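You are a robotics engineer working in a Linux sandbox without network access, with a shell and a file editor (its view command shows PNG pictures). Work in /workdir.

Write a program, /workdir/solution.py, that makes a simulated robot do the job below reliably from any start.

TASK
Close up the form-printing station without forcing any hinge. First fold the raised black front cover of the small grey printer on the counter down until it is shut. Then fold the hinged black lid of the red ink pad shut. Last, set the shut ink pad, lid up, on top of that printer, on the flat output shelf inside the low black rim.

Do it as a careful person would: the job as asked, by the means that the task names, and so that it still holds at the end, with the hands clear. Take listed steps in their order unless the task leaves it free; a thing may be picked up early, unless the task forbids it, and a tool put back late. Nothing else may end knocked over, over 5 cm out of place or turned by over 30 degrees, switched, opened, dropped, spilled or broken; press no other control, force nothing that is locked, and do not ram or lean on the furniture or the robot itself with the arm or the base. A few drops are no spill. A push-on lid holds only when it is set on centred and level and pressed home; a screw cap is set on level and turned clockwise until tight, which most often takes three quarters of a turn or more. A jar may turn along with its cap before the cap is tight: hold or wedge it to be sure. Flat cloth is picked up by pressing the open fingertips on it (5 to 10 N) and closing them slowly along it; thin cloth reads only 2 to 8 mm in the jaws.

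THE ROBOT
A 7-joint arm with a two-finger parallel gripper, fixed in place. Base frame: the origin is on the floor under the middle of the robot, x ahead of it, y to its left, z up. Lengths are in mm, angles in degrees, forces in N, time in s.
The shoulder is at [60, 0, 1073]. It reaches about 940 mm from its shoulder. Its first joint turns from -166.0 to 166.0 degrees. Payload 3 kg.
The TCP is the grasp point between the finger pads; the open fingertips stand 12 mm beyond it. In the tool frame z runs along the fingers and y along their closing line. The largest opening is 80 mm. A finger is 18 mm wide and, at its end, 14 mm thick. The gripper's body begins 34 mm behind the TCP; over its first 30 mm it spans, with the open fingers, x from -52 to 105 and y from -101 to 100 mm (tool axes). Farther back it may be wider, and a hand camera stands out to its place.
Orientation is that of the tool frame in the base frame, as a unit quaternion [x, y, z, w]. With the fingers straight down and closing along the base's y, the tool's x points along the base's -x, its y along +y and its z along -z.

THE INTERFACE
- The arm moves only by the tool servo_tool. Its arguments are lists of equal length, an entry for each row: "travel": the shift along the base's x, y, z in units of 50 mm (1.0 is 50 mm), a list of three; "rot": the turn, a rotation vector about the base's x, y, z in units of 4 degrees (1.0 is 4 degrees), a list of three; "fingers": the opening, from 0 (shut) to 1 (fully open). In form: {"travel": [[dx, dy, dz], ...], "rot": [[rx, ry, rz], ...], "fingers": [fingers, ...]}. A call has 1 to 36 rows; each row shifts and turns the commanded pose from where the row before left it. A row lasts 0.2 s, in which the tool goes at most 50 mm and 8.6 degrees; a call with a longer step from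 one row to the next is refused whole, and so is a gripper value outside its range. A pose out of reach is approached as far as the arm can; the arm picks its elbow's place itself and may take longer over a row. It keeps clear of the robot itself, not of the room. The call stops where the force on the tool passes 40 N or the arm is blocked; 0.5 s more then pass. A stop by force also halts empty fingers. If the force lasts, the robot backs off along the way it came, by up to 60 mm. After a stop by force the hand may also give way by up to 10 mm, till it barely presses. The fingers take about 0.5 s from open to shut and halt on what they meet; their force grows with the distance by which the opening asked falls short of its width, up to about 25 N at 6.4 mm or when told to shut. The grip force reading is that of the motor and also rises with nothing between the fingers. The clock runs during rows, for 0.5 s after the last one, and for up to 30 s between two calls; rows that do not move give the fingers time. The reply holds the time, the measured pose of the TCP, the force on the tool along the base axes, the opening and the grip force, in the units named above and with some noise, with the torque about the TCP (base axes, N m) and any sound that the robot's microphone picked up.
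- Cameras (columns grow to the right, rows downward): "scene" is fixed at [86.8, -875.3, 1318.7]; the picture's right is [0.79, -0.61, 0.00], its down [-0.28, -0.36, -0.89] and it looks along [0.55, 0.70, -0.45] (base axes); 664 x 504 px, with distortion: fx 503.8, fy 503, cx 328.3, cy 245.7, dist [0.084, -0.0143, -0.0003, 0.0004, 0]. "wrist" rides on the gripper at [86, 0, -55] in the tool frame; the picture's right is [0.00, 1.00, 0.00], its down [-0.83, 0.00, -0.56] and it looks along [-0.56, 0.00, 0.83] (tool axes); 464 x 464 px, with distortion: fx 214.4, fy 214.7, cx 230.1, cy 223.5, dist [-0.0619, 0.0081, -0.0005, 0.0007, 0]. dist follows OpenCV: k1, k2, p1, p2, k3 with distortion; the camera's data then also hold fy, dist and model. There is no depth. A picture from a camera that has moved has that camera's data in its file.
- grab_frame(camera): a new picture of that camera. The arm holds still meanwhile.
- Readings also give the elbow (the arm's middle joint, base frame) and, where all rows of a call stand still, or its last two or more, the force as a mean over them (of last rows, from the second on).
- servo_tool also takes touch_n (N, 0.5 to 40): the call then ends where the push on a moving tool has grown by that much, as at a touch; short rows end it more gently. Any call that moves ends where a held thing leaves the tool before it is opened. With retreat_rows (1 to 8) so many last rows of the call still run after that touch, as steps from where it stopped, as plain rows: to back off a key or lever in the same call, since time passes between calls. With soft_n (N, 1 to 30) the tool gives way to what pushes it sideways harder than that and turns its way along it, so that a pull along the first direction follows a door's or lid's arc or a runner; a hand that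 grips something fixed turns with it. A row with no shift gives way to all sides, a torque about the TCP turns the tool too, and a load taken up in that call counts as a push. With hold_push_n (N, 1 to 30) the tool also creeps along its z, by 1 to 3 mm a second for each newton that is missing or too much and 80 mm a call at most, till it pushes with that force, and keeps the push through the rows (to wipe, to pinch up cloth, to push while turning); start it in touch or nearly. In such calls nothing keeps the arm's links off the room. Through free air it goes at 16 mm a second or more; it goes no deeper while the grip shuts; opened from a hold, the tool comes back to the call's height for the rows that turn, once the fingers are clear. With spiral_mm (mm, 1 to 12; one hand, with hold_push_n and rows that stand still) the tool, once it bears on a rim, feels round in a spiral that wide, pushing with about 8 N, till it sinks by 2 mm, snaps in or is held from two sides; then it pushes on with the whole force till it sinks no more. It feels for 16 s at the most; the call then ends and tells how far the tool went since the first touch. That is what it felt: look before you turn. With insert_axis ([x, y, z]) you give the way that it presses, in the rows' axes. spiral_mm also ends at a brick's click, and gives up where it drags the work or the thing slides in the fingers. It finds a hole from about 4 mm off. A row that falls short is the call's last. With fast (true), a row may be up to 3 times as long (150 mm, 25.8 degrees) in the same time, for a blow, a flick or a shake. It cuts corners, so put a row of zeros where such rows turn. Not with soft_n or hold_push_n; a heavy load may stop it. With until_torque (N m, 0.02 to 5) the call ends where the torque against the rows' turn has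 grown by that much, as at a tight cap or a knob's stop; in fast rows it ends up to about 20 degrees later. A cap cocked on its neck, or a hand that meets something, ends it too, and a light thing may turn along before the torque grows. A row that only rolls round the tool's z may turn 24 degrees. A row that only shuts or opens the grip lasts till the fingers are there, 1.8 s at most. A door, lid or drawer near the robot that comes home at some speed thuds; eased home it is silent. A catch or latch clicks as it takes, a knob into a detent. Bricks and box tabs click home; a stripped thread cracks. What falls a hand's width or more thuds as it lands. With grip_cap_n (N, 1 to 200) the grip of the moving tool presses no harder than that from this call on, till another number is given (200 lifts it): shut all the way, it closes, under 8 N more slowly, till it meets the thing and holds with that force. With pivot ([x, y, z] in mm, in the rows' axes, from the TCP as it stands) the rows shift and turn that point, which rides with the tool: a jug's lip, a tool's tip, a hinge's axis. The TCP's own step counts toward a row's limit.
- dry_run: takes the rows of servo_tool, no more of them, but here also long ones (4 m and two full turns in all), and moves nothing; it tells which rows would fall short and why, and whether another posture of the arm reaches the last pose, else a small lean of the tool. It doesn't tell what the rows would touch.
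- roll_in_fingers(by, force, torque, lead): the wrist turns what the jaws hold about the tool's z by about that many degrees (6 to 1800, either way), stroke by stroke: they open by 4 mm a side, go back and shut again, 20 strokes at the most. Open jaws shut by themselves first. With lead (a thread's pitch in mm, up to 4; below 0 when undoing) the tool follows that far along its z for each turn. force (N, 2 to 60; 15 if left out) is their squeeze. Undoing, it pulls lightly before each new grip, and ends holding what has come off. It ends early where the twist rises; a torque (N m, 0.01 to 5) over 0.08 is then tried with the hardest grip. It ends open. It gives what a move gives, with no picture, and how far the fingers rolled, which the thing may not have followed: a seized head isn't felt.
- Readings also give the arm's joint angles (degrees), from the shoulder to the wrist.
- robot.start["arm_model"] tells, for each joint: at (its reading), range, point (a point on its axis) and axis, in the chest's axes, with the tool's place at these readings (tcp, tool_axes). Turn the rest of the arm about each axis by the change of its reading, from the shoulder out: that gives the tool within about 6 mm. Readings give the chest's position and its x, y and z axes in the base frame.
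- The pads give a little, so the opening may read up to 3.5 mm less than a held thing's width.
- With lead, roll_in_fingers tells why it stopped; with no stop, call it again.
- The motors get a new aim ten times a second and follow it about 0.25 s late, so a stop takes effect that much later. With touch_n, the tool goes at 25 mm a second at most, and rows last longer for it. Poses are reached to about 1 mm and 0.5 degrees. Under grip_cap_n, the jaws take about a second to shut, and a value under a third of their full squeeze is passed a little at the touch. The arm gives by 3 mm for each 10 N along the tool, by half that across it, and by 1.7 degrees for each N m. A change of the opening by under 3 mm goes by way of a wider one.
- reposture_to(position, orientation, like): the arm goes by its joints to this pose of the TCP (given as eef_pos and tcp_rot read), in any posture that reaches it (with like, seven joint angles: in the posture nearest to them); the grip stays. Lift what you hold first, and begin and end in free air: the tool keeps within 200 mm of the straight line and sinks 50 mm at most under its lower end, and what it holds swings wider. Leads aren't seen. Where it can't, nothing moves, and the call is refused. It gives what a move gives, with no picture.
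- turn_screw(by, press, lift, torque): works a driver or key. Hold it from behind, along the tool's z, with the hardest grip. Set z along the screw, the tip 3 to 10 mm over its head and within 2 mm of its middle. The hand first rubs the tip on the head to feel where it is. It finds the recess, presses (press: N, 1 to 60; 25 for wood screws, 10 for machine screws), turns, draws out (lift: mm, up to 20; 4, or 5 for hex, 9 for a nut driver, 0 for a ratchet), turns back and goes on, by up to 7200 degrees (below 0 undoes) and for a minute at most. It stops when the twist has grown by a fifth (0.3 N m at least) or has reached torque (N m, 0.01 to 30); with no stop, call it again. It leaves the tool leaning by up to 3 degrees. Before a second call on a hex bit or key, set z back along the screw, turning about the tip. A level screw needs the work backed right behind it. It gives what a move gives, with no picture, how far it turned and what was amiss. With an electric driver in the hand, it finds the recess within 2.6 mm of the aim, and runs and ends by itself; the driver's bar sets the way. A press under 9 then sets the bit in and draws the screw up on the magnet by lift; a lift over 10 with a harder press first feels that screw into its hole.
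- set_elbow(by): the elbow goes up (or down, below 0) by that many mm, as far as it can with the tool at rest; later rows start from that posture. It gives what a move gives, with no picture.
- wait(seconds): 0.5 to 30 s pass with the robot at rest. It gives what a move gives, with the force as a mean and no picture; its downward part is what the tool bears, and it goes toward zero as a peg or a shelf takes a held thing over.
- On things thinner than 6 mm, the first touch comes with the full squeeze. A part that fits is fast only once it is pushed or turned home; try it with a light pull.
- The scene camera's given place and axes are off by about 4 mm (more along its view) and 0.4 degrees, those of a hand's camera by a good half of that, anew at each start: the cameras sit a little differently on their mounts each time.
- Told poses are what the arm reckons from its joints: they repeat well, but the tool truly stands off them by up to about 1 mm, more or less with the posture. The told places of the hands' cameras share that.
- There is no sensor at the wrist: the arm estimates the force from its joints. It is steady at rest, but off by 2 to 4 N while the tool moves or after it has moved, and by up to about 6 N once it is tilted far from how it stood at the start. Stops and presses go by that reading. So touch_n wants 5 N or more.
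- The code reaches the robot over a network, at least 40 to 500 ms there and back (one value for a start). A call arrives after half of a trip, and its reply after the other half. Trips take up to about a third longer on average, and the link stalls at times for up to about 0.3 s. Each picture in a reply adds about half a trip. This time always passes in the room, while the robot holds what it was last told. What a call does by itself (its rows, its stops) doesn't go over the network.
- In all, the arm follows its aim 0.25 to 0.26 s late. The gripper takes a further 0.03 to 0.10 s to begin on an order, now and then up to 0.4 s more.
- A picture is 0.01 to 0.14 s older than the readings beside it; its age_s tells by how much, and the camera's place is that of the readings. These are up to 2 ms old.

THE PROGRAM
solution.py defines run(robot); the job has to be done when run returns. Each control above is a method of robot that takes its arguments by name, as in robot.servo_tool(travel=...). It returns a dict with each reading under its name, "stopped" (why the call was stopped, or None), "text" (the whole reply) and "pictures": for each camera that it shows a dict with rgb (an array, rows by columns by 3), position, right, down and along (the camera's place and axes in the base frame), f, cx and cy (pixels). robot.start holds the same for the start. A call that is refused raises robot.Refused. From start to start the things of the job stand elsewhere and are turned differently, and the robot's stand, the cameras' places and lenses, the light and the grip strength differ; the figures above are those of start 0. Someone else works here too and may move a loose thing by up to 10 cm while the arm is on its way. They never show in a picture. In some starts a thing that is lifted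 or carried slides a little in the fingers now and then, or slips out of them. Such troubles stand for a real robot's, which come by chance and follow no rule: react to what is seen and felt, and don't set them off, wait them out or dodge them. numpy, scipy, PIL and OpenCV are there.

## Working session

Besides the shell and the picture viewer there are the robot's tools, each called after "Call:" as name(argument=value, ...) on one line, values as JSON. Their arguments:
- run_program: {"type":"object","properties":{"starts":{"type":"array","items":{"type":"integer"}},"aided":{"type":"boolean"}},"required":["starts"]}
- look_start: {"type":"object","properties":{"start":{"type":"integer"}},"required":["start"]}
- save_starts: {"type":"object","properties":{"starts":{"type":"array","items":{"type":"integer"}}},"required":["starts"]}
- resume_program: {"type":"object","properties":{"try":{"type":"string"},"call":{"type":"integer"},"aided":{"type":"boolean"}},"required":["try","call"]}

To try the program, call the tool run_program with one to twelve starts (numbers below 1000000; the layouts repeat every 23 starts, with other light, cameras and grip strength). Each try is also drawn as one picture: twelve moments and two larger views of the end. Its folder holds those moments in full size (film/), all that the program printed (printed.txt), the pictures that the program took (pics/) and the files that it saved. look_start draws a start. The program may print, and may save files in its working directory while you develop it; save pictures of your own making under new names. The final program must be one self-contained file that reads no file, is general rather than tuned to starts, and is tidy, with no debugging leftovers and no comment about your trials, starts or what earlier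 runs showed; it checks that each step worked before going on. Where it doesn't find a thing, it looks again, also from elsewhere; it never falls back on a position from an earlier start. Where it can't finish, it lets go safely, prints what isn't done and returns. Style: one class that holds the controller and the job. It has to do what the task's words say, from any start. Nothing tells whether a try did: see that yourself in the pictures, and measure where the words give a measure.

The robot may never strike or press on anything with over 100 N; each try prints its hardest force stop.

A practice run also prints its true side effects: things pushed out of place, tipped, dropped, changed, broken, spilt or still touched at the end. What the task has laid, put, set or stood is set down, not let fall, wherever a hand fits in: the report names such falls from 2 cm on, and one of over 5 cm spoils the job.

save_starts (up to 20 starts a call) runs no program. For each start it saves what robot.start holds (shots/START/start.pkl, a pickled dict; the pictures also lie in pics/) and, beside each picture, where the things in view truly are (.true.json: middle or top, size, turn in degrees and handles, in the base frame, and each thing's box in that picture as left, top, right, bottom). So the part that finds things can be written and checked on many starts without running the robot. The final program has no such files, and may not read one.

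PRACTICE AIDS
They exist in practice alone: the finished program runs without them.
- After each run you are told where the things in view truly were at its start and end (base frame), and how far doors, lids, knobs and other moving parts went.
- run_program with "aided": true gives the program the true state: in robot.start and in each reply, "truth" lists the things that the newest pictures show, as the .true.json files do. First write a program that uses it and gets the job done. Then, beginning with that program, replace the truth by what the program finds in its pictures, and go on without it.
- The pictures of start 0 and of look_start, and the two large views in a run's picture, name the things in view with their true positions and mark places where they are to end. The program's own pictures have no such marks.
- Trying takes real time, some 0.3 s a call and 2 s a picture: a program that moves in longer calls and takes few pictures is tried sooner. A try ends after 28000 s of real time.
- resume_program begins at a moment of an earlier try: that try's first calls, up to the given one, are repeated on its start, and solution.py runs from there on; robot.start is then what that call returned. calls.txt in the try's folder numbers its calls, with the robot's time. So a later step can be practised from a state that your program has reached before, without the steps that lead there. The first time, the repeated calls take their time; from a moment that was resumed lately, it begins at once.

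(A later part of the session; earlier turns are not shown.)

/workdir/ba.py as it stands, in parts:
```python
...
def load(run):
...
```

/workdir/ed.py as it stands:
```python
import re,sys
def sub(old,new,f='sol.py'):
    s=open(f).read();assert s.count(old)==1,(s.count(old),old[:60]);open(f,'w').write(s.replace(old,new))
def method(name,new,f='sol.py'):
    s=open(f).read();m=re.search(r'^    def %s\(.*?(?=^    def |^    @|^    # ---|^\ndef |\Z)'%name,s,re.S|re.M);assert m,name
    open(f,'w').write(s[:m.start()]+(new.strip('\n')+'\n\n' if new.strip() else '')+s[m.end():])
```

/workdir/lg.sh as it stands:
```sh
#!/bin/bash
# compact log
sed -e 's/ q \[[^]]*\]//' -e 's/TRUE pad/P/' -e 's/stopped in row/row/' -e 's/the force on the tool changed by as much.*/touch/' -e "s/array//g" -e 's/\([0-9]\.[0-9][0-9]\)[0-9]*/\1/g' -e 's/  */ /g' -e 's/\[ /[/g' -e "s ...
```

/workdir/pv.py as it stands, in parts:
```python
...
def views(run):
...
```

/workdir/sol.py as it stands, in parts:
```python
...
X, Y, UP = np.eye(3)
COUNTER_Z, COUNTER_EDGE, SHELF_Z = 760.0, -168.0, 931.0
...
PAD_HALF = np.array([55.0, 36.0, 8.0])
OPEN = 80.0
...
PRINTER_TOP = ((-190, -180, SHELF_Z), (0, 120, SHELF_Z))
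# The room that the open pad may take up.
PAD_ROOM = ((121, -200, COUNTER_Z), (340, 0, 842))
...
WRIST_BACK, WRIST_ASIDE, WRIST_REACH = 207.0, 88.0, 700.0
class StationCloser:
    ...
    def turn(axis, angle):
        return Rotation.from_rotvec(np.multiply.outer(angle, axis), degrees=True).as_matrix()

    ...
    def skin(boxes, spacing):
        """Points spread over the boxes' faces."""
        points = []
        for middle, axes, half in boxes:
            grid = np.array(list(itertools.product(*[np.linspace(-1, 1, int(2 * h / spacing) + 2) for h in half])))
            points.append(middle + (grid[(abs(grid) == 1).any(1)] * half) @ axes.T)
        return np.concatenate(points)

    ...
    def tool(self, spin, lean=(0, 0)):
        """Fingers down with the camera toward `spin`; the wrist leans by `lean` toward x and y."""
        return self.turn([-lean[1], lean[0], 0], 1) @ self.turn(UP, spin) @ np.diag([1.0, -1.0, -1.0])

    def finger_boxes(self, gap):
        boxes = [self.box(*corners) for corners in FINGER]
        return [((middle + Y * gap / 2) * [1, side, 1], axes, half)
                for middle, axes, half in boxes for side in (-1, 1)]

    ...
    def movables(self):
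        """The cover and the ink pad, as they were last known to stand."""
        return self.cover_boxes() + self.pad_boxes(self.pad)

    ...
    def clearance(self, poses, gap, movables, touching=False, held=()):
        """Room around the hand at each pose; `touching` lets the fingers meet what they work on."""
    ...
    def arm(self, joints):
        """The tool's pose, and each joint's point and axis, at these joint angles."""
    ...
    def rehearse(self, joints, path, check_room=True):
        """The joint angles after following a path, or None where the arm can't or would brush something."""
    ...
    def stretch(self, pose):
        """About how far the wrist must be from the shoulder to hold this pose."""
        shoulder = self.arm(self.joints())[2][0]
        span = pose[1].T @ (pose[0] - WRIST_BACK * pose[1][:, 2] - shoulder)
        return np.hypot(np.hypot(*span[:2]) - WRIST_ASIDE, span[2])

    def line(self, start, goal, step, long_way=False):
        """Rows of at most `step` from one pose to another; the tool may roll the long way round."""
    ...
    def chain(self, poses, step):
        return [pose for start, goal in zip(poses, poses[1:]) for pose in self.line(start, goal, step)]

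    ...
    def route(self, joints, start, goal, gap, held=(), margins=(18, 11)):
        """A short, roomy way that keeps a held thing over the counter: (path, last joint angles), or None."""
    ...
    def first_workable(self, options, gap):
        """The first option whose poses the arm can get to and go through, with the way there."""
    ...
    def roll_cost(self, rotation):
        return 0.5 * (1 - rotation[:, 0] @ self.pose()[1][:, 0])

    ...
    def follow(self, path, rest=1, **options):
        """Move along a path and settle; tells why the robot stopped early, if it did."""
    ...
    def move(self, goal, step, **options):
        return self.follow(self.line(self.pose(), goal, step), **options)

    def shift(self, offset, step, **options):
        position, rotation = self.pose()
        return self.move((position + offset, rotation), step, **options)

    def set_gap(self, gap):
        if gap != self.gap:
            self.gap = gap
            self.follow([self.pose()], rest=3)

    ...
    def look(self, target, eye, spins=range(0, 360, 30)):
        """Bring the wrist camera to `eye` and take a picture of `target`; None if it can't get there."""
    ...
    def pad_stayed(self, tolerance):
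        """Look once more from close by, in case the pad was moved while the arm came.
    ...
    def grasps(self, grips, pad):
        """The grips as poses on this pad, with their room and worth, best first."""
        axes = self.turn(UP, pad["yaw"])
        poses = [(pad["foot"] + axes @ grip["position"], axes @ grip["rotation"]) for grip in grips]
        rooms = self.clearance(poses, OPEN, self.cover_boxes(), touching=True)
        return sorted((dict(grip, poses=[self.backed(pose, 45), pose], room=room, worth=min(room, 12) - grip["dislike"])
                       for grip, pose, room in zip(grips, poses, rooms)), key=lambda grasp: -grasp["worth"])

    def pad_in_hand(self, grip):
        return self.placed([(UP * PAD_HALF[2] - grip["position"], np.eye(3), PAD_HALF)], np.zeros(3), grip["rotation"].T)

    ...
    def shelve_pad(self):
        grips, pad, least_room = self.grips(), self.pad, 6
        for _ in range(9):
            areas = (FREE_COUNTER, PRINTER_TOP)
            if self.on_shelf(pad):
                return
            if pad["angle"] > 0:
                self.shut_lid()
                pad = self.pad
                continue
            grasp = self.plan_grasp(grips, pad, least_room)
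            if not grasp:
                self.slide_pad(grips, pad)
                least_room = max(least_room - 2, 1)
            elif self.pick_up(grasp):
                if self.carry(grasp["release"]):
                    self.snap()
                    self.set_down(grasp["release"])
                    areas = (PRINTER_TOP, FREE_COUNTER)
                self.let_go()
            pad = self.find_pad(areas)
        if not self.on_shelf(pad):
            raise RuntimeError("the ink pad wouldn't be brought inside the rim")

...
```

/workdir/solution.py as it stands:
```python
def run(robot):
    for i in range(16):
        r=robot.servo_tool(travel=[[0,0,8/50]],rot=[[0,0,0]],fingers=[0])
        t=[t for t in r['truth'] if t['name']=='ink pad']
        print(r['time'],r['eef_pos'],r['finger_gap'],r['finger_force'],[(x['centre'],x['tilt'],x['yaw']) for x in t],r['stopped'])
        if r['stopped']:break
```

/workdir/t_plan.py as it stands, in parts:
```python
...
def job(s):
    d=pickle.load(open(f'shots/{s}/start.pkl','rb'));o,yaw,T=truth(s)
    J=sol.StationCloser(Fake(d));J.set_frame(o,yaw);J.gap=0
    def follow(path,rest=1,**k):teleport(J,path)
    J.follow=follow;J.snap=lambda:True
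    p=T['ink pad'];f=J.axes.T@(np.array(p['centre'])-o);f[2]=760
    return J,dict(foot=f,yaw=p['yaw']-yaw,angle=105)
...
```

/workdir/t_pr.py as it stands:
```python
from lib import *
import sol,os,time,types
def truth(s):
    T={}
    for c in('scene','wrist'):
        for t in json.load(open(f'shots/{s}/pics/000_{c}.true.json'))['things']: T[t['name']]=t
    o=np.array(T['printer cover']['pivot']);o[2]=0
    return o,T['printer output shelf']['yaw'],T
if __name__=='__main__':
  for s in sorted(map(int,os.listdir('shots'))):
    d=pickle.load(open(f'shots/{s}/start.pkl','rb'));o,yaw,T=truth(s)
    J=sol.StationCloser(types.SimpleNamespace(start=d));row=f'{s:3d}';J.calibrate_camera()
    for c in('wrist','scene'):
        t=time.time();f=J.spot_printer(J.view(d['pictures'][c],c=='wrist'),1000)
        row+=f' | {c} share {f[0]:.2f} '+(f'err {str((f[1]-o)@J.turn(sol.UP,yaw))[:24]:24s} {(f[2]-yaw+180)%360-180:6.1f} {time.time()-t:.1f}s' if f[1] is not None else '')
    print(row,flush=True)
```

```bash
cd /workdir && cat mc.py; echo ------; cat t_plan.py; echo ------; cat t17.py; echo -----; cat t18.py; ls; ls runs | tail -20
```

```text
from t_plan import *
seed=int(sys.argv[1]);N=int(sys.argv[2])
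for i in range(seed,seed+N):
    rng=np.random.default_rng(i);s=int(rng.integers(23));J,_=job(s)
    while True:
        pad=dict(foot=np.array([rng.uniform(150,300),rng.uniform(-135,-30),760]),yaw=rng.uniform(-180,180),angle=105)
        P=J.skin(J.pad_boxes(pad),10);P=P[P[:,2]>761]
        if J.distance(P,J.obstacles+[J.box((0,-150,760),(121,175,820))]).min()>4:break
    out=f"{i} s{s} {pad['foot'][:2].round()} {pad['yaw']:.0f} "
    try:
        J.look(np.array([-20,-70,931]),np.array([-20,-200,1180.]),[-90])
        J.cover_angle=100;a=np.linspace(108,0,13);P=J.first_workable(J.fold_options(J.cover(),a,np.linspace(68,58,13),[(-110,0)],[J.box(*sol.PAD_ROOM)]),0)
        teleport(J,P['way']+J.chain(P['poses']+[J.backed(P['poses'][-1],45)],20));J.cover_angle=0
        J.look(C,C+[0,-65,240]);J.pad=pad
        P=J.plan_lid(pad) if hasattr(J,'plan_lid') else lidplan(J,pad);out+=f"lid {P and round(P['room'])} "
        if P:teleport(J,P['way']+J.chain(P['poses']+[J.backed(P['poses'][-1],45)],20))
        pad['angle']=0;G=J.grips();J.pad_stayed=lambda t:True;mv=J.shift;J.shift=lambda o,st,**k:(mv(o,st),k.get('touch_n'))[1]
        for k in range(3):
            J.look(C,C+[0,-65,240]) or print('NOLOOK');g=J.plan_grasp(G,J.pad,6-2*k)
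            if g:break
            J.slide_pad(G,J.pad);out+=f"slid {J.pad['foot'][:2].round()} "
        out+=f"grasp {g and round(g['room'])}"
        if g:
            teleport(J,g['way']+J.chain(g['poses']+[(g['poses'][1][0]+sol.LIFT,g['poses'][1][1])],20));J.pad=None
            w=J.route(J.joints(),J.pose(),(g['release'][0]+sol.LIFT,g['release'][1]),80,J.pad_in_hand(g))
            c=np.array([p+R@J.pad_in_hand(g)[0][0] for p,R in w[0]]);out+=f" miny {c[:,1].min():.0f} maxz {c[:,2].max():.0f} n {len(c)}"
    except Exception as e: out+=f'ERR {e!r}'
    print(out,flush=True)
------
from lib import *
import sol,types,time,sys
from t_pr import truth
from sol import UP,Y
from scipy.spatial.transform import Rotation as Ro
class Fake:
    Refused=KeyError
    def __init__(s,d):s.start=d
def teleport(J,path):
    q=J.rehearse(J.joints(),path,False)
    while q is None: path=path[:-1];print('(short)',end='');q=J.rehearse(J.joints(),path,False)
    p,R=path[-1];J.reading=dict(J.reading,eef_pos=J.origin+J.axes@p,tcp_rot=Ro.from_matrix(J.axes@R).as_quat());J.reading['joint angles']=q
def job(s):
    d=pickle.load(open(f'shots/{s}/start.pkl','rb'));o,yaw,T=truth(s)
    J=sol.StationCloser(Fake(d));J.set_frame(o,yaw);J.gap=0
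    def follow(path,rest=1,**k):teleport(J,path)
    J.follow=follow;J.snap=lambda:True
    p=T['ink pad'];f=J.axes.T@(np.array(p['centre'])-o);f[2]=760
    return J,dict(foot=f,yaw=p['yaw']-yaw,angle=105)
np.set_printoptions(legacy='1.25')
C=np.mean(sol.FREE_COUNTER,0)
def lidplan(J,pad):
    a=np.linspace(pad['angle'],0,13);return J.first_workable(J.fold_options(J.lid(pad),a,np.interp(a,[0,35,75],[46,48,62]),[(0,0),(-30,4),(30,4)],[J.flap_box(J.cover(),0)]),0)
if __name__=='__main__':
  for s in map(int,sys.argv[1:]):
    J,pad=job(s);t=time.time()
    print(s,pad['foot'][:2],round((pad['yaw']+180)%360-180),J.look(np.array([-20,-70,931]),np.array([-20,-200,1180.]),[-90]),end=' ')
    J.cover_angle=100;a=np.linspace(108,0,13);P=J.first_workable(J.fold_options(J.cover(),a,np.linspace(68,58,13),[(-110,0)],[J.box(*sol.PAD_ROOM)]),0)
    print('cov',round(P['room']),P['how'][1],P['how'][2].round().tolist(),P['how'][3].round().tolist(),end=' ');teleport(J,P['way']+J.chain(P['poses']+[J.backed(P['poses'][-1],45)],20));J.cover_angle=0
    J.look(C,C+[0,-65,240]);J.pad=pad;t=time.time()
    P=lidplan(J,pad)
    print('lid',P and (round(P['room']),P['how'][:2],P['how'][2].round().tolist(),P['how'][3].round().tolist(),P['how'][4]),end=' ')
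    if P:teleport(J,P['way']+J.chain(P['poses']+[J.backed(P['poses'][-1],45)],20))
    pad['angle']=0;J.look(C,C+[0,-65,240]);t=time.time();G=J.grips();g=J.plan_grasp(G,pad,6)
    sh=lambda g:g and (round(g['room']),round(g['position'][0]),round(g['spot'][0][1]))
    print('grasp',sh(g),end=' ')
    if not g:
        J.pad_stayed=lambda t:True;mv=J.shift;J.shift=lambda o,st,**k:(mv(o,st),k.get('touch_n'))[1]
        J.slide_pad(G,pad);print('slid',J.pad['foot'][:2],end=' ');J.look(C,C+[0,-65,240]);print(sh(J.plan_grasp(G,J.pad,4)),end='')
    print(flush=True)
------
from t_plan import *
J,_=job(2);J.cover_angle=0;G=J.grips();print(len(G),sorted({(round(g['spot'][0][1]),round(g['position'][0]),round(np.degrees(np.arcsin(g['rotation'][0,2])))) for g in G}))
for yaw in range(0,180,15):
    r=[]
    for x in range(184,269,6):
      for y in (-136,-128,-120,-112,-104,-96):
        pad=dict(foot=np.array([x,y,760.]),yaw=yaw,angle=0)
        r.append((round(max(g['room'] for g in J.grasps(G,pad))),x,y))
    print(yaw,sorted(r)[::-1][:3], max(q for q in r if q[2]>-130 and 200<q[1]<252))
-----
from t_plan import *
seen=set()
for s in range(23):
    J,_=job(s);sh=J.arm(J.joints())[2][0];key=tuple((sh[:2]/5).round())
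    if key in seen:continue
    seen.add(key);row=f'{s} shoulder {sh[:2].round()} '
    for y in (-48,-56):
      for tilt in (0,15,25,30,35,40):
        best=[]
        for side,yaw,sg in sol.itertools.product((0,180),(90,-90),(1,-1)):
            R=J.tool(side)@J.turn(Y,tilt*sg);p=np.array([0,0,1.5+12*abs(R[2,2])+8.5*abs(R[2,0])]);A=J.turn(UP,yaw)
            pose=(np.array([-125,y,931])+A@p,A@R);best.append((round(J.stretch(pose)),round(J.clearance([pose],80,[],True)[0])))
        best.sort();row+=f' {tilt}:{best[0][0]}/{max(b[1] for b in best if b[0]<=best[0][0]+1)}'
      row+=' |'
    print(row)
P=J.arm(J.joints())[2];print(np.linalg.norm(P[3]-P[0])+np.linalg.norm(P[4]-P[3]))
a.txt
b.txt
ba.pkl
ba.py
base_exp.py
dbg.py
e1.py
e2.py
e3.py
e4.py
e5.py
e6.py
e7.py
e8.py
ed.py
exp.py
kin.py
lg.sh
lib.py
mc.py
mc1.txt
pics
pv.py
runs
shots
sol.py
sol_v1.py
solution.py
start0
t1.py
t10.py
t11.py
t12.py
t13.py
t14.py
t15.py
t16.py
t17.py
t18.py
t2.py
t3.py
t4.py
t5.py
t6.py
t7.py
t8.py
t9.py
t_plan.py
t_pr.py
tab.py
v
009_start12
009_start15
009_start2
010_start1
010_start12
010_start15
010_start3
010_start5
010_start6
011_start12
012_start27
012_start3
012_start30
012_start31
012_start32
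012_start33
012_start34
012_start36
013_start27
014_start27
```

```bash
cd /workdir && export OMP_NUM_THREADS=1 OPENBLAS_NUM_THREADS=1 && cp sol.py sol_v2.py && python - <<'E'
from ed import *
method('grips','''
    def grips(self):
        """Grips across the pad's middle, in its own frame, each with a place on the shelf that it can reach."""
        grips = []
        for side, tilt in itertools.product((0, 180), range(-40, 41, 5)):
            rotation = self.tool(side) @ self.turn(Y, tilt)
            position = UP * (1.5 + 12 * abs(rotation[2, 2]) + 8.5 * abs(rotation[2, 0]))
            for y, yaw in itertools.product((0, -25, -48), (90, -90)):
                spot = (np.array([-127, y, SHELF_Z]), self.turn(UP, yaw))
                pose = (spot[0] + spot[1] @ position, spot[1] @ rotation)
                if self.stretch(pose) < WRIST_REACH and self.clearance([pose], OPEN, [], touching=True)[0] > 1:
                    dislike = 0.1 * abs(tilt) + 0.05 * abs(y)
                    grips.append(dict(position=position, rotation=rotation, spot=spot, release=pose, dislike=dislike))
        return grips
''')
E
python t17.py; python t_plan.py 0 1 2 3 4 5 6 7 8 9 10 11 12 13 14 15 16 17 18 19 20 21 22
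```

```text
4 [(-48, 0, -40), (-48, 0, -35), (-48, 0, 35), (-48, 0, 40)]
0 [(23, 268, -120), (23, 268, -128), (23, 268, -136)] (23, 250, -120)
15 [(23, 268, -120), (23, 268, -128), (23, 268, -136)] (23, 250, -120)
30 [(23, 268, -128), (23, 268, -136), (23, 262, -120)] (16, 250, -104)
45 [(17, 262, -136), (14, 268, -136), (14, 262, -128)] (9, 250, -96)
60 [(7, 256, -136), (7, 250, -96), (7, 250, -104)] (7, 250, -96)
75 [(8, 238, -136), (6, 238, -128), (5, 244, -96)] (6, 238, -128)
90 [(7, 232, -128), (7, 232, -136), (5, 232, -120)] (7, 232, -128)
105 [(12, 202, -136), (11, 196, -136), (9, 190, -136)] (6, 208, -128)
120 [(15, 190, -128), (15, 190, -136), (15, 184, -136)] (4, 202, -104)
135 [(23, 184, -136), (22, 190, -112), (22, 190, -120)] (11, 202, -96)
150 [(23, 196, -104), (23, 196, -112), (23, 196, -120)] (20, 202, -104)
165 [(23, 214, -128), (23, 214, -136), (23, 208, -120)] (23, 214, -128)
0 [216.4 -79.2] -46 True cov 14 15 [0.0, 0.0] [25.0, -25.0] lid (11, (30, 255), [-0.0, -35.0], [8.0, -8.0], 12) grasp (8, 0, 0) 
1 [ 226. -109.] 10 True cov 14 15 [0.0, 0.0] [25.0, -25.0] lid (14, (-30, 285), [-0.0, -35.0], [8.0, 8.0], 14) grasp (15, 0, -48) 
2 [201. -87.] -67 True cov 14 15 [0.0, 0.0] [25.0, -25.0] lid (14, (0, 285), [-0.0, -24.0], [12.0, 0.0], 14) grasp None slid [ 190. -130.] (13, 0, -48)
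3 [230.5 -90.5] 168 True cov 14 15 [0.0, 0.0] [25.0, -25.0] lid (14, (0, 300), [0.0, 0.0], [-0.0, -24.0], 14) grasp None slid [ 220. -110.] (17, 0, 0)
4 [ 202.9 -105.4] -66 True cov 14 15 [0.0, 0.0] [25.0, -25.0] lid (14, (0, 285), [-0.0, -12.0], [12.0, 0.0], 14) grasp None slid [ 190. -130.] (14, 0, 0)
5 [ 227.  -125.2] 174 True cov 14 15 [0.0, 0.0] [25.0, -25.0] lid (11, (0, 30), [0.0, 0.0], [-0.0, -12.0], 14) grasp (14, 0, -25) 
6 [ 253. -122.] -93 True cov 14 15 [0.0, 0.0] [25.0, -25.0] lid (11, (0, 120), [-24.0, 0.0], [-0.0, -24.0], 12) grasp None slid [ 232. -130.] (9, 0, 0)
7 [229.1 -77.8] -56 True cov 14 15 [0.0, 0.0] [25.0, -25.0] lid (13, (0, 270), [-0.0, -35.0], [8.0, -8.0], 14) grasp None slid [ 202. -130.] (13, 0, 0)
8 [232. -76.] 91 True cov 14 15 [0.0, 0.0] [25.0, -25.0] lid (10, (0, 270), [8.0, -8.0], [-8.0, -8.0], 10) grasp None slid [ 232. -130.] (6, 0, 0)
9 [223.4 -97.6] 116 True cov 14 15 [0.0, 0.0] [25.0, -25.0] lid (13, (0, 30), [-8.0, -8.0], [-0.0, -24.0], 14) grasp None slid [ 190. -130.] (9, 0, -25)
10 [220. -88.] 106 True cov 14 15 [0.0, 0.0] [25.0, -25.0] lid (12, (0, 15), [-0.0, -24.0], [-0.0, -35.0], 12) grasp None slid [ 202. -130.] None
11 [212.1 -94.8] 167 True cov 14 15 [0.0, 0.0] [25.0, -25.0] lid (13, (0, 45), [0.0, 0.0], [-0.0, -24.0], 14) grasp None slid [ 214. -110.] (17, 0, 0)
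12 [221. -94.] 1 True cov 14 15 [0.0, 0.0] [25.0, -25.0] lid (7, (-30, 270), [-0.0, -35.0], [12.0, 0.0], 8) grasp None slid [ 220. -120.] (24, 0, 0)
13 [ 202. -110.] -79 True cov 14 15 [0.0, 0.0] [25.0, -25.0] lid (14, (0, 285), [0.0, 0.0], [12.0, 0.0], 14) grasp None slid [ 226. -130.] (5, 0, 0)
14 [222.7 -87. ] 155 True cov 14 15 [0.0, 0.0] [25.0, -25.0] lid (14, (-30, 285), [0.0, 0.0], [-8.0, -8.0], 14) grasp None slid [ 214. -110.] (20, 0, 0)
15 [229.8 -57.3] 164 True cov 14 15 [0.0, 0.0] [25.0, -25.0] lid (14, (-30, 270), [0.0, 0.0], [-17.0, -17.0], 14) grasp None slid [ 220. -110.] (18, 0, 0)
16 [220.6 -90.5] -172 True cov 14 15 [0.0, 0.0] [25.0, -25.0] lid (14, (0, 240), [0.0, 0.0], [-0.0, -24.0], 14) grasp None slid [ 238. -110.] (16, 0, 0)
17 [ 198. -126.] -1 True cov 14 15 [0.0, 0.0] [25.0, -25.0] lid (14, (0, 285), [-0.0, -35.0], [12.0, 0.0], 14) grasp (23, 0, 0) 
18 [212.8 -91.2] 85 True cov 14 15 [0.0, 0.0] [25.0, -25.0] lid (7, (0, 270), [12.0, 0.0], [0.0, 0.0], 8) grasp None slid [ 232. -130.] (8, 0, 0)
19 [190.9 -91.9] -109 True cov 14 15 [0.0, 0.0] [25.0, -25.0] lid (7, (0, 45), [-8.0, -8.0], [17.0, -17.0], 14) grasp None slid [ 238. -110.] (8, 0, -48)
20 [ 214.3 -116.7] 63 True cov 14 15 [0.0, 0.0] [25.0, -25.0] lid (10, (0, 240), [17.0, -17.0], [0.0, 0.0], 10) grasp None slid [ 238. -120.] (9, 0, -48)
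21 [ 204. -128.] -180 True cov 14 15 [0.0, 0.0] [25.0, -25.0] lid (13, (0, 30), [0.0, 0.0], [-0.0, -12.0], 14) grasp (29, 0, 0) 
22 [ 214. -123.] 160 True cov 14 15 [0.0, 0.0] [25.0, -25.0] lid (10, (0, 30), [0.0, 0.0], [-0.0, -12.0], 14) grasp (23, 0, 0) 
```

```bash
cd /workdir && export OMP_NUM_THREADS=1 OPENBLAS_NUM_THREADS=1 && cat > t19.py <<'E'
from t_plan import *
s=int(sys.argv[1]);J,pad=job(s);J.cover_angle=0;pad['angle']=0;pad['foot']=np.array([float(sys.argv[2]),float(sys.argv[3]),760]);J.pad=pad
if len(sys.argv)>4: pad['yaw']=float(sys.argv[4])
J.look(np.array([-20,-70,931]),np.array([-20,-200,1180.]),[-90]);J.look(C,C+[0,-65,240])
G=J.grips();print(len(G),J.arm(J.joints())[2][0])
for g in sorted(J.grasps(G,pad),key=lambda g:-g['room'])[:14]:
    hover,pose=g['poses'];way=J.route(J.joints(),J.pose(),hover,80)
    lifted, above = ((p[0] + sol.LIFT, p[1]) for p in (pose, g["release"]))
    joints = way and J.rehearse(way[1], J.chain([hover, pose, lifted], 25))
    carry = joints is not None and J.route(joints, lifted, above, 80, J.pad_in_hand(g))
    print(round(g['room'],1),pose[1][:,2].round(2),pose[1][:,0].round(2),g['spot'][0],bool(way),joints is not None,bool(carry))
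E
python t19.py 10 202 -130
```

```text
110 [ 224.1 -690.  1073.2]
7.9 [-0.2  0.6 -0.8] [-0.2  0.7  0.6] [-127.    0.  931.] False False False
7.9 [-0.2  0.6 -0.8] [-0.2  0.7  0.6] [-127.  -25.  931.] False False False
7.9 [-0.2  0.6 -0.8] [-0.2  0.7  0.6] [-127.  -48.  931.] False False False
4.5 [-0.2  0.6 -0.8] [-0.2  0.8  0.6] [-127.    0.  931.] False False False
4.5 [-0.2  0.6 -0.8] [-0.2  0.8  0.6] [-127.  -25.  931.] False False False
4.5 [-0.2  0.6 -0.8] [-0.2  0.8  0.6] [-127.  -48.  931.] False False False
1.1 [-0.1  0.5 -0.9] [-0.2  0.8  0.5] [-127.    0.  931.] False False False
1.1 [-0.1  0.5 -0.9] [-0.2  0.8  0.5] [-127.  -25.  931.] False False False
1.1 [-0.1  0.5 -0.9] [ 0.2 -0.8 -0.5] [-127.  -25.  931.] True True True
1.1 [-0.1  0.5 -0.9] [-0.2  0.8  0.5] [-127.  -48.  931.] False False False
1.1 [-0.1  0.5 -0.9] [ 0.2 -0.8 -0.5] [-127.  -48.  931.] True True True
-2.4 [-0.1  0.4 -0.9] [-0.2  0.9  0.4] [-127.    0.  931.] True True True
-2.4 [-0.1  0.4 -0.9] [ 0.2 -0.9 -0.4] [-127.    0.  931.] True True True
-2.4 [-0.1  0.4 -0.9] [-0.2  0.9  0.4] [-127.  -25.  931.] True True True
```

```bash
cd /workdir && export OMP_NUM_THREADS=1 OPENBLAS_NUM_THREADS=1 && cat >> t19.py <<'E'
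print(J.robot.start['arm_model']['range'],J.joints())
g=sorted(J.grasps(G,pad),key=lambda g:-g['room'])[0]
for lw in (False,True):
    path=J.line(J.pose(),g['poses'][0],30,lw)
    for k in range(1,len(path)+1,3):
        q=J.rehearse(J.joints(),path[:k],False);print(lw,k,len(path),q if q is None else q.round())
        if q is None:break
E
python t19.py 10 202 -130 | tail -n +16
```

```text
[[-164.0, 164.0], [-99.0, 99.0], [-164.0, 164.0], [6.0, 174.0], [-164.0, 164.0], [-33.0, 179.0], [-209.0, 119.0]] [ 26.3   7.9 -21.  139.5 -56.   18.4 -60.3]
False 1 11 [ 25.   9. -22. 140. -60.  13. -64.]
False 4 11 [ 26.  17. -30. 135. -89.  -3. -58.]
False 7 11 None
True 1 42 [ 27.   8. -22. 140. -57.  17. -53.]
True 4 42 [ 28.  10. -25. 140. -60.  13. -30.]
True 7 42 [ 29.  11. -28. 140. -63.   8.  -7.]
True 10 42 [ 32.  14. -33. 140. -67.   3.  17.]
True 13 42 [ 38.  17. -41. 139. -71.  -3.  42.]
True 16 42 [ 48.  24. -53. 138. -70. -12.  65.]
True 19 42 [ 50.  27. -55. 141. -59. -19.  76.]
True 22 42 [ 46.  28. -51. 143. -49. -22.  87.]
True 25 42 [ 40.  28. -45. 144. -42. -25.  99.]
True 28 42 None
```

```bash
cd /workdir && export OMP_NUM_THREADS=1 OPENBLAS_NUM_THREADS=1 && python - <<'E'
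from ed import *
method('slide_pad','''
    def slide_options(self, pad, gap, twist):
        """Ways to press the fingertips on the shut pad and to slide it to the roomy place, best first."""
        tips = self.skin(self.finger_boxes(gap), 30)
        leans = [(0, 0)] if gap else [(0, 0), (12, 0), (12, 15), (24, 15), (35, 20)]
        options = []
        for (lean, nearer), spin in itertools.product(leans, range(0, 360, 15)):
            rotation = self.tool(spin, (0, -lean))
            points = tips @ rotation.T
            lowest = points[points[:, 2] < points[:, 2].min() + 1].mean(0)
            press = (pad["foot"] + [0, -nearer, 2 * PAD_HALF[2]] - lowest, rotation)
            end = (press[0] + ROOMY_PLACE - pad["foot"], self.turn(UP, twist) @ rotation)
            stops = [(press[0] + 25 * UP, rotation), press, end]
            room = self.clearance(self.chain(stops, 25), gap, self.movables(), touching=True).min()
            if room > 5:
                worth = min(room, 16) - 0.15 * (lean + nearer) - self.roll_cost(rotation)
                options.append(dict(poses=stops, worth=worth))
        return sorted(options, key=lambda option: -option["worth"])

    def slide_pad(self, pad):
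        """Bring the shut pad to where the hand has room to grasp it; fingertips set apart also turn it."""
        skew = (pad["yaw"] + 90) % 180 - 90
        for gap, twist in ((40, np.clip(skew, -15, 15) - skew), (0, 0)):
            plan = self.first_workable(self.slide_options(pad, gap, twist), gap)
            if plan:
                break
        else:
            raise RuntimeError("there is no room to reach the ink pad")
        self.set_gap(gap)
        if self.follow(plan["way"], rest=2) or not self.pad_stayed(10):
            return
        _, press, end = plan["poses"]
        if not self.move((press[0] + 4 * UP, press[1]), 5, touch_n=8):
            if self.shift(-10 * UP, 0.8, rest=0, touch_n=5):
                self.move((self.pose()[0] + end[0] - press[0], end[1]), 6, hold_push_n=7)
                self.pad = dict(pad, foot=ROOMY_PLACE, yaw=pad["yaw"] + twist)
        self.shift(35 * UP, 12)
''')
sub("self.slide_pad(grips, pad)","self.slide_pad(pad)")
sub("# The room that the open pad may take up.","# Where the hand has the most room around the pad.\nROOMY_PLACE = np.array([230.0, -115.0, COUNTER_Z])\n# The room that the open pad may take up.")
E
sed -i 's/J.slide_pad(G,pad)/J.slide_pad(pad)/; ' t_plan.py; sed -i 's/J.slide_pad(G,J.pad)/J.slide_pad(J.pad)/' mc.py
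sed -i "s/print('slid',J.pad\['foot'\]\[:2\],end=' ')/print('slid',J.gap,round(J.pad['yaw']),end=' ')/" t_plan.py
python t_plan.py 2 3 6 7 8 10 13 15 18 19 20 | sed 's/True cov.*grasp/grasp/'; cat sol.py dbg.py > solution.py
```

```text
2 [201. -87.] -67 grasp None slid 0 293 None
3 [230.5 -90.5] 168 grasp None slid 40 168 (14, 0, -25)
6 [ 253. -122.] -93 grasp None slid 40 195 (19, 0, 0)
7 [229.1 -77.8] -56 grasp None slid 40 -15 (17, 0, 0)
8 [232. -76.] 91 grasp None slid 0 -269 None
10 [220. -88.] 106 grasp None slid 0 106 None
13 [ 202. -110.] -79 grasp None slid 40 -15 (12, 0, 0)
15 [229.8 -57.3] 164 grasp None slid 0 164 (13, 0, -25)
18 [212.8 -91.2] 85 grasp None slid 0 85 (5, 0, 0)
19 [190.9 -91.9] -109 grasp None slid 0 -109 None
20 [ 214.3 -116.7] 63 grasp None slid 40 15 (18, 0, 0)
```

Call:
run_program(starts=[6,10], aided=true)

```text
start 6: the program ran to its end; ended at 140 s after 56 calls; force stops 0; side effects: none; picture: runs/015_start6/film.png
truly, at the start (base frame, mm): printer cover middle [752.0, 270.0, 937.0], turned to 80.0 degrees (shut 0.0, open 135.0); ink pad lid middle [625.0, 19.0, 802.0], turned to 105.1 degrees (shut 0.0, open 178.0); ink pad middle [628.0, 71.0, 766.0], turned 177.0 degrees; printer output shelf top [750.0, 460.0, 931.0], turned -90.0 degrees; printer power switch middle [586.0, 235.0, 789.0], turned to -12.0 degrees (shut -12.0, open 12.0); paper guide middle [674.0, 242.0, 813.0], slid to 0.0 (shut 0.0, open 34.0); top sheet of the pile middle [877.0, 36.0, 1030.0], its own corners [[765.0, 171.0, 1005.0], [757.0, -90.0, 1056.0], [988.0, -98.0, 1058.0], [997.0, 166.0, 1027.0]], 100% lying open; wad of forms middle [869.0, 37.0, 1014.0], turned -90.0 degrees; fish skin crisp middle [625.0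, -20.0, 798.0], turned -153.0 degrees; fish skin crisp middle [656.0, -4.0, 797.0], turned -155.0 degrees; fish skin crisp middle [643.0, -19.0, 790.0], turned -162.0 degrees; fish skin crisp middle [656.0, -35.0, 802.0], turned -172.0 degrees; wad of forms middle [886.0, 37.0, 999.0], turned -90.0 degrees; fish skin crisp middle [605.0, -31.0, 781.0], turned -141.0 degrees; fish skin crisp middle [628.0, -41.0, 789.0], turned -172.0 degrees; wad of forms middle [882.0, 39.0, 986.0], turned -90.0 degrees
truly, at the end (base frame, mm): printer cover middle [752.0, 298.0, 871.0], turned to -0.0 degrees (shut 0.0, open 135.0); ink pad lid middle [704.0, 453.0, 945.0], turned to -0.0 degrees (shut 0.0, open 178.0); ink pad middle [704.0, 453.0, 937.0], turned -180.0 degrees; printer output shelf top [750.0, 460.0, 931.0], turned -90.0 degrees; form printer middle [763.0, 361.0, 857.0], turned -90.0 degrees; paper guide middle [674.0, 243.0, 813.0], slid to 0.0 (shut 0.0, open 34.0); printer power switch middle [586.0, 235.0, 789.0], turned to -12.0 degrees (shut -12.0, open 12.0); print key middle [930.0, 480.0, 932.0], slid to -0.0 (shut 0.0, open 2.0); form printer plug middle [994.0, 565.0, 1060.0], turned -90.0 degrees; copy key middle [310.0, 720.0, 986.0], slid to -0.0 (shut 0.0, open 2.0); form printer cord middle [969.0, 562.0, 859.0]
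truly, parts that move: printer cover turns from 0 (shut) to 135 (open) degrees: 80 at the start, -0 to 80 on the way, -0 at the end; ink pad lid turns from 0 (shut) to 178 (open) degrees: 105.1 at the start, -0 to 105.1 on the way, -0 at the end; printer power switch turns from -12 (shut) to 12 (open) degrees: -12 at the start, -12 to -12 on the way, -12 at the end; paper guide slides from 0 (shut) to 34 (open) mm: 0 at the start, 0 to 0 on the way, 0 at the end; print key slides from 0 (shut) to 2 (open) mm: -0 at the start, -0 to -0 on the way, -0 at the end; copier lid turns from 0 (shut) to 80 (open) degrees: -0 at the start, -0 to -0 on the way, -0 at the end; copy key slides from 0 (shut) to 2 (open) mm: -0 at the start, -0 to -0 on the way, -0 at the end
Done: the cover and the ink pad are shut, and the pad lies on the output shelf.

start 10: the program ran to its end; ended at 159 s after 65 calls; force stops 0; side effects: none; picture: runs/015_start10/film.png
truly, at the start (base frame, mm): printer cover middle [752.0, 170.0, 937.0], turned to 80.0 degrees (shut 0.0, open 135.0); ink pad lid middle [648.0, 54.0, 802.0], turned to 105.1 degrees (shut 0.0, open 178.0); ink pad middle [662.0, 4.0, 766.0], turned 16.0 degrees; printer output shelf top [750.0, 360.0, 931.0], turned -90.0 degrees; copy key middle [310.0, 620.0, 986.0], slid to -0.0 (shut 0.0, open 2.0)
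truly, at the end (base frame, mm): printer cover middle [752.0, 198.0, 871.0], turned to -0.0 degrees (shut 0.0, open 135.0); ink pad lid middle [749.0, 351.0, 945.0], turned to -0.0 degrees (shut 0.0, open 178.0); ink pad middle [749.0, 351.0, 937.0], turned -180.0 degrees; printer output shelf top [750.0, 360.0, 931.0], turned -90.0 degrees; form printer middle [763.0, 261.0, 857.0], turned -90.0 degrees; paper guide middle [674.0, 143.0, 813.0], slid to 0.0 (shut 0.0, open 34.0); printer power switch middle [586.0, 135.0, 789.0], turned to -12.0 degrees (shut -12.0, open 12.0); print key middle [930.0, 380.0, 932.0], slid to -0.0 (shut 0.0, open 2.0); form printer plug middle [994.0, 465.0, 1060.0], turned -90.0 degrees; form printer cord middle [969.0, 462.0, 859.0]
truly, parts that move: printer cover turns from 0 (shut) to 135 (open) degrees: 80 at the start, -0 to 80 on the way, -0 at the end; ink pad lid turns from 0 (shut) to 178 (open) degrees: 105.1 at the start, -0 to 105.1 on the way, -0 at the end; copy key slides from 0 (shut) to 2 (open) mm: -0 at the start, -0 to -0 on the way, -0 at the end; paper guide slides from 0 (shut) to 34 (open) mm: 0 at the start, 0 to 0 on the way, 0 at the end; printer power switch turns from -12 (shut) to 12 (open) degrees: -12 at the start, -12 to -12 on the way, -12 at the end; print key slides from 0 (shut) to 2 (open) mm: -0 at the start, -0 to -0 on the way, -0 at the end
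Done: the cover and the ink pad are shut, and the pad lies on the output shelf.
```

```bash
cd /workdir && ./lg.sh 015_start6 170 | tail -n 42 | cut -c1-170; echo; ./lg.sh 015_start10 170 | grep -E "hold_push|plan|grasp|spot|stay"
```

```text
stayed True {foot: ([254.3, -124. , 760. ]), yaw: 266.68, angle: 104.5, share: 0.73} P [255. -123.4 766. ] yaw -93 tilt 0 lid 105.1 cov -0.0
 t74.6 n35 {touch_n: 9} at [229.8 -121.5 793.3] F [0.4 0.4 0.2] gap 0.0 P [250. -123.4 766. ] yaw -94 tilt 0 lid 3.8 cov -0.0 
 t78.8 n31 {touch_n: 5} at [229.7 -121.1 788. ] F [-0.3 -1.5 1.9] gap 0.0 P [250. -123.4 766. ] yaw -94 tilt 0 lid -0.0 cov -0.0 HEARD thud STOP row 17: touch
 t80.6 n5 at [229.9 -121.4 838.2] F [-0.4 0.1 -1.5] gap 0.0 P [250. -123.4 766. ] yaw -94 tilt 0 lid -0.0 cov -0.0 
fold True shut pose [230.4 -122. 788. ]
 t84.3 n13 at [166.1 -160. 916.2] F [-0.2 0.2 -1. ] gap 0.0 P [250. -123.4 766. ] yaw -94 tilt 0 lid -0.0 cov -0.0 
spot_pad {foot: ([249.5, -122.6, 760. ]), yaw: 86.32, angle: 0, share: 1.0} P [250. -123.4 766. ] yaw -94 tilt 0 lid -0.0 cov -0.0
grasp None best room -3.4 0.0 s
plan {worth: 15.95} 0.0 s
 t87.0 n1 at [166.1 -160. 916.2] F [-0.4 -0.1 -1. ] gap 40.0 P [250. -123.4 766. ] yaw -94 tilt 0 lid -0.0 cov -0.0 
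 t89.7 n8 at [249.3 -122.7 813. ] F [0.3 -1.9 0. ] gap 40.0 P [250. -123.4 766. ] yaw -94 tilt 0 lid -0.0 cov -0.0 
stayed True {foot: ([251.7, -123. , 760. ]), yaw: 86.45, angle: 0, share: 0.70} P [250. -123.4 766. ] yaw -94 tilt 0 lid -0.0 cov -0.0
 t91.9 n5 {touch_n: 8} at [249. -123. 792.] F [-0.1 -1.4 1.5] gap 40.0 P [250. -123.4 766. ] yaw -94 tilt 0 lid -0.0 cov -0.0 
 t94.2 n13 {touch_n: 5} at [249.1 -122.9 788.1] F [0.2 -2.2 1. ] gap 40.0 P [250. -122.4 766. ] yaw -94 tilt 0 lid -0.0 cov -0.0 STOP row 8: touch
 t99.9 n24 {hold_push_n: 7} at [230.5 -115.3 788. ] F [4. -0.4 7.5] gap 39.6 P [234. -119.3 766. ] yaw -120 tilt 0 lid -0.0 cov -0.0 
 t101.4 n3 at [230.3 -116.2 819.3] F [0.7 -0.8 -0.7] gap 40.0 P [234. -120.3 766. ] yaw -120 tilt 0 lid -0.0 cov -0.0 
 t105.3 n14 at [165.1 -159.5 916.5] F [1.2 0.7 -1.3] gap 40.0 P [234. -120.3 766. ] yaw -120 tilt 0 lid -0.0 cov -0.0 
spot_pad {foot: ([232.9, -120.4, 760. ]), yaw: 60.12, angle: 0, share: 0.95} P [234. -120.3 766. ] yaw -120 tilt 0 lid -0.0 cov -0.0
elbow [54.9 13.2 -36.7 134.6 -42.3 22.7 -60.3] [54.9 13.2 -36.7 134.6 -42.3 22.7 -60.3] time: 107.0
eef_pos: [591.6, 160.8, 916.4]
tcp_rot: [0.83, -0.49, 0.24, 0.01]
contact_force: [0.4, -1.5, -1.5]
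moment: [-0.05, -0.14, 0.05]
finger_gap: 40.0
finger_force: 0.1
joint angles: [54.9, 
grasp (([0. , 0. , 14.2]), ([0.1, 0. , -1. ]), ([1. , 0. , 0.1]), ([-127., -48., 931.]), 10.8) best room 10.8 0.2 s
 t108.9 n1 at [165.1 -159.5 916.4] F [1.2 -0. -1.1] gap 79.9 P [234. -120.3 766. ] yaw -120 tilt 0 lid -0.0 cov -0.0 
 t111.3 n7 at [231.8 -123.8 819.7] F [-0.1 -0.7 -0.3] gap 79.9 P [234. -120.3 766. ] yaw -120 tilt 0 lid -0.0 cov -0.0 
stayed True {foot: ([233. , -120.1, 760. ]), yaw: 59.88, angle: 0, share: 0.81} P [234. -120.3 766. ] yaw -120 tilt 0 lid -0.0 cov -0.0
 t113.0 n2 at [231.8 -122.6 799.7] F [-0.3 -1.8 0.3] gap 79.9 P [234. -120.3 766. ] yaw -120 tilt 0 lid -0.0 cov -0.0 
 t115.7 n9 {touch_n: 7} at [231.8 -119.8 774.9] F [-0. -1.2 0. ] gap 79.9 P [234. -120.3 766. ] yaw -120 tilt 0 lid -0.0 cov -0.0 
 t117.4 n1 at [232.3 -119.9 774.8] F [0.5 -1. 0.3] gap 71.8 P [233. -119.3 766. ] yaw -120 tilt 0 lid -0.0 cov -0.0 
 t119.2 n5 at [232.1 -120. 814.3] F [-0.2 -0.4 -2. ] gap 71.8 P [233. -119.3 802. ] yaw -120 tilt 0 lid 0.1 cov -0.0 
 t129.1 n40 at [-126.2 -48.6 986.8] F [1. -0.4 -1.8] gap 71.8 P [-120.8 -47.2 953. ] yaw -90 tilt 29 lid 28.4 cov -0.0 
 t131.7 n7 {touch_n: 7} at [-127.4 -47.8 953.3] F [1.1 0.8 0.9] gap 71.8 P [-126.8 -47.2 937. ] yaw -90 tilt 0 lid -0.0 cov -0.0 HEARD thud 
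 t133.1 n15 {touch_n: 5} at [-127.6 -47.6 953.3] F [0.8 -1.4 2.9] gap 71.8 P [-126.8 -46.2 937. ] yaw -90 tilt 0 lid -0.0 cov -0.0 STOP row 4: touch
 t134.8 n1 at [-127.6 -47.7 953. ] F [0.1 -1.6 1.8] gap 79.9 P [-126.8 -46.2 937. ] yaw -90 tilt 0 lid -0.0 cov -0.0 
 t136.3 n3 at [-127.4 -47.8 973. ] F [0.6 -0.3 -0.8] gap 79.9 P [-126.8 -46.2 937. ] yaw -90 tilt 0 lid -0.0 cov -0.0 
 t137.7 n3 at [-127.7 -50.5 1008.1] F [-0.2 -1. -0.1] gap 79.9 P [-126.8 -46.2 937. ] yaw -90 tilt 0 lid -0.0 cov -0.0 
 t140.1 n6 at [-94.1 -137.7 1078.4] F [-1.1 0.3 -0.1] gap 79.9 P [-126.8 -46.2 937. ] yaw -90 tilt 0 lid -0.0 cov -0.0 
spot_pad {foot: ([-127.8, -47.4, 931. ]), yaw: 90.17, angle: 0, share: 1.0} P [-126.8 -46.2 937. ] yaw -90 tilt 0 lid -0.0 cov -0.0

spot_printer (0.94, ([749.7, 225.5, 0. ]), 270.16)
spot_printer (1.0, ([1.5, 0.7, 0. ]), -4.16e-17)
plan {room: 14, how: (-110, 15, ([0., 0.]), ([24.7, -24.7]), 14)} 0.7 s
spot_pad {foot: ([219.1, -87.1, 760. ]), yaw: 105.76, angle: 105.0, share: 1.0} P [219.7 -89. 766. ] yaw 106 tilt 0 lid 105.1 cov -0.0
plan {room: 11.57, how: (-30, 15, ([-8.5, -8.5]), ([-8.5, -8.5]), 14)} 2.0 s
stayed True {foot: ([219.3, -88.3, 760. ]), yaw: 105.47, angle: 105.0, share: 0.93} P [219.7 -89. 766. ] yaw 106 tilt 0 lid 105.1 cov -0.0
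stayed True {foot: ([219. , -88.3, 760. ]), yaw: 105.26, angle: 105.0, share: 0.95} P [219.7 -89. 766. ] yaw 106 tilt 0 lid 105.1 cov -0.0
spot_pad {foot: ([222.6, -87.1, 760. ]), yaw: 107.39, angle: 0, share: 1.0} P [223.7 -87. 766. ] yaw 107 tilt 0 lid -0.0 cov -0.0
grasp None best room 1.2 0.0 s
plan None 0.0 s
plan {worth: 10.13} 0.0 s
stayed True {foot: ([223.1, -87.4, 760. ]), yaw: 106.95, angle: 0, share: 1.0} P [223.7 -87. 766. ] yaw 107 tilt 0 lid -0.0 cov -0.0
 t79.2 n5 {hold_push_n: 7} at [230.6 -115.9 790.5] F [-2.9 1.8 11.9] gap 0.0 P [230.6 -110. 766. ] yaw 107 tilt 0 lid -0.0 cov -0.0 
spot_pad {foot: ([229.6, -109.8, 760. ]), yaw: 106.65, angle: 0, share: 1.0} P [230.6 -110. 766. ] yaw 107 tilt 0 lid -0.0 cov -0.0
grasp None best room -1.0 0.0 s
plan {worth: 11.26} 0.1 s
stayed True {foot: ([231. , -112.6, 760. ]), yaw: 106.4, angle: 0, share: 0.73} P [230.6 -110. 766. ] yaw 107 tilt 0 lid -0.0 cov -0.0
 t100.0 n20 {hold_push_n: 7} at [229.1 -114.9 787. ] F [-1.5 0.2 7.3] gap 39.8 P [240.6 -112.1 766. ] yaw 126 tilt 0 lid -0.0 cov -0.0 
spot_pad {foot: ([238.8, -112.1, 760. ]), yaw: 126.09, angle: 0, share: 1.0} P [240.6 -112.1 766. ] yaw 126 tilt 0 lid -0.0 cov -0.0
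grasp None best room 0.7 0.0 s
plan {worth: 12.60} 0.1 s
stayed True {foot: ([239.9, -112. , 760. ]), yaw: 124.54, angle: 0, share: 0.88} P [240.6 -112.1 766. ] yaw 126 tilt 0 lid -0.0 cov -0.0
 t115.7 n14 {hold_push_n: 7} at [230.4 -113.7 787.1] F [0.2 0.2 6.7] gap 39.8 P [241.6 -111.1 766. ] yaw 137 tilt 0 lid -0.0 cov -0.0 
spot_pad {foot: ([240. , -111.3, 760. ]), yaw: 137.18, angle: 0, share: 0.95} P [241.6 -111.1 766. ] yaw 137 tilt 0 lid -0.0 cov -0.0
grasp (([0. , 0. , 14.2]), ([-0.1, 0. , -1. ]), ([-1. , 0. , 0.1]), ([-127., 0., 931.]), 7.7) best room 7.7 0.2 s
stayed True {foot: ([243.7, -112.4, 760. ]), yaw: 137.44, angle: 0, share: 0.68} P [241.6 -111.1 766. ] yaw 137 tilt 0 lid -0.0 cov -0.0
spot_pad {foot: ([-128.1, -1. , 931. ]), yaw: 90.43, angle: 0, share: 1.0} P [-127. -1. 937.] yaw -90 tilt 0 lid -0.0 cov -0.0
```

```bash
cd /workdir && ls runs/015_start6 runs/015_start6/film runs/015_start6/pics | head -70; tail -n 16 runs/015_start6/calls.txt | cut -c1-200
```

```text
runs/015_start6:
calls.txt
film
film.png
log.txt
pics
printed.txt
solution.py
start.pkl
views.pkl

runs/015_start6/film:
00_0s.png
01_18s.png
02_33s.png
03_42s.png
04_56s.png
05_75s.png
06_87s.png
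07_100s.png
08_111s.png
09_117s.png
10_132s.png
11_140s.png

runs/015_start6/pics:
000_scene.json
000_scene.png
000_wrist.json
000_wrist.png
004_wrist.json
004_wrist.png
015_wrist.json
015_wrist.png
020_wrist.json
020_wrist.png
022_wrist.json
022_wrist.png
026_wrist.json
026_wrist.png
030_wrist.json
030_wrist.png
032_wrist.json
032_wrist.png
039_wrist.json
039_wrist.png
043_wrist.json
043_wrist.png
052_wrist.json
052_wrist.png
057_wrist.json
057_wrist.png
066_wrist.json
066_wrist.png
075_wrist.json
075_wrist.png
41 111.3 s servo_tool
42 111.5 s grab_frame
43 113.0 s servo_tool
44 115.7 s servo_tool
45 117.4 s servo_tool
46 119.2 s servo_tool
47 124.2 s servo_tool
48 129.1 s servo_tool
49 129.4 s grab_frame
50 131.7 s servo_tool
51 133.1 s servo_tool
52 134.8 s servo_tool
53 136.3 s servo_tool
54 137.7 s servo_tool
55 140.1 s servo_tool
56 140.2 s grab_frame
```

View /workdir/runs/015_start6/film.png

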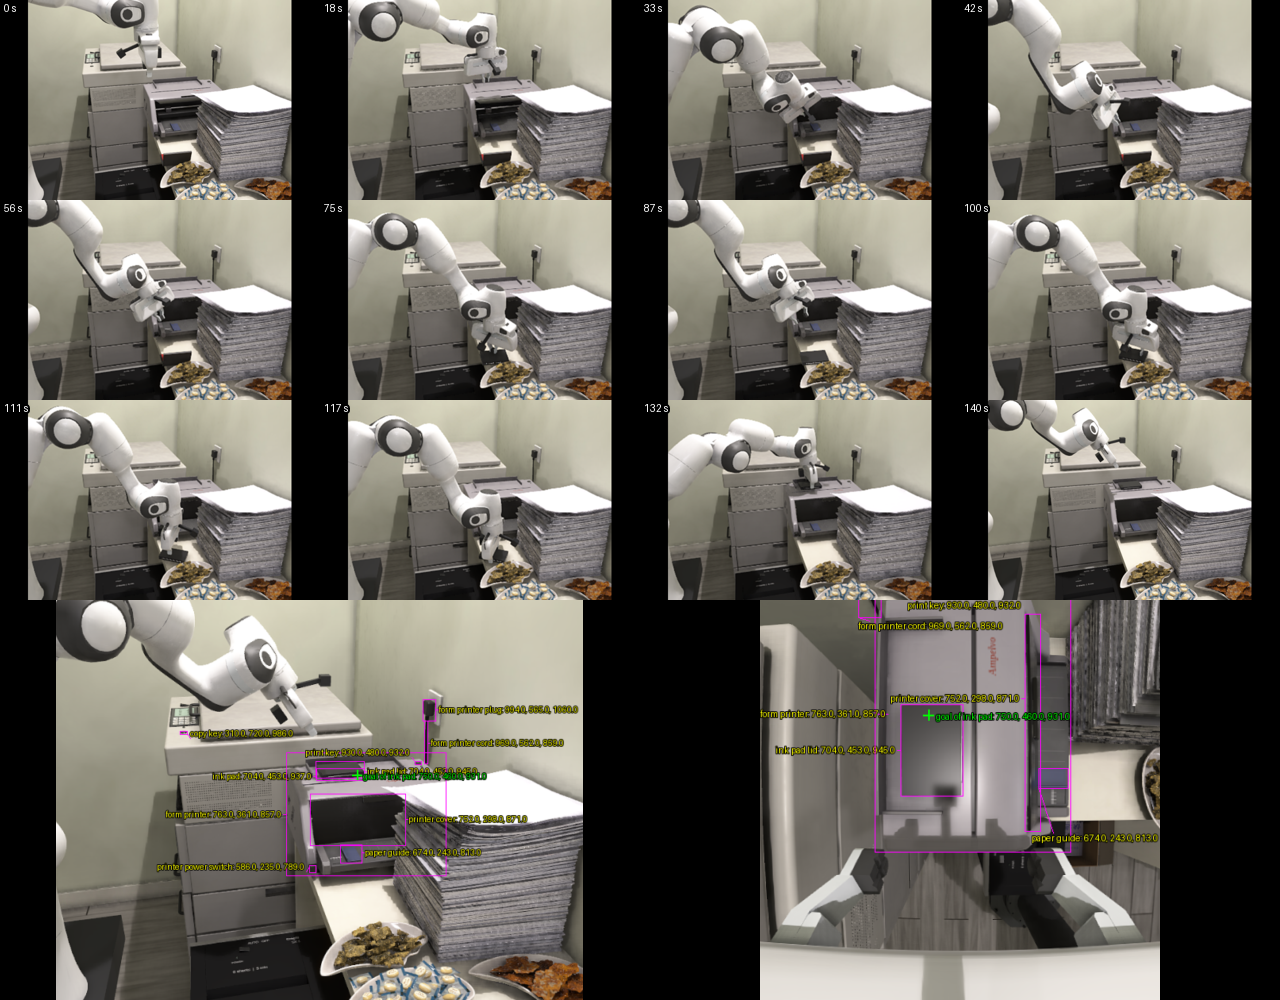

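```bash
cd /workdir && python - <<'E'
import pickle,numpy as np
from PIL import Image
a=pickle.load(open('runs/015_start6/views.pkl','rb'));b=pickle.load(open('runs/015_start10/views.pkl','rb'))
ims=[v['picture']['rgb'] for v in a if v['held']]+[v['picture']['rgb'] for v in b if v['held']]
Image.fromarray(np.hstack(ims)).resize((464*len(ims)*3//2,696)).save('v/held.png')
for v in a+b:
    if v['held']: print({k:x for k,x in v['reading'].items() if k in('finger_gap','finger_force','contact_force','moment')})
E
```

```text
{'contact_force': [-0.4, -1.0, -1.8], 'moment': [0.04, -0.16, -0.06], 'finger_gap': 71.8, 'finger_force': 26.3}
{'contact_force': [-0.7, 1.1, 0.8], 'moment': [-0.09, -0.05, -0.05], 'finger_gap': 71.7, 'finger_force': 25.7}
```

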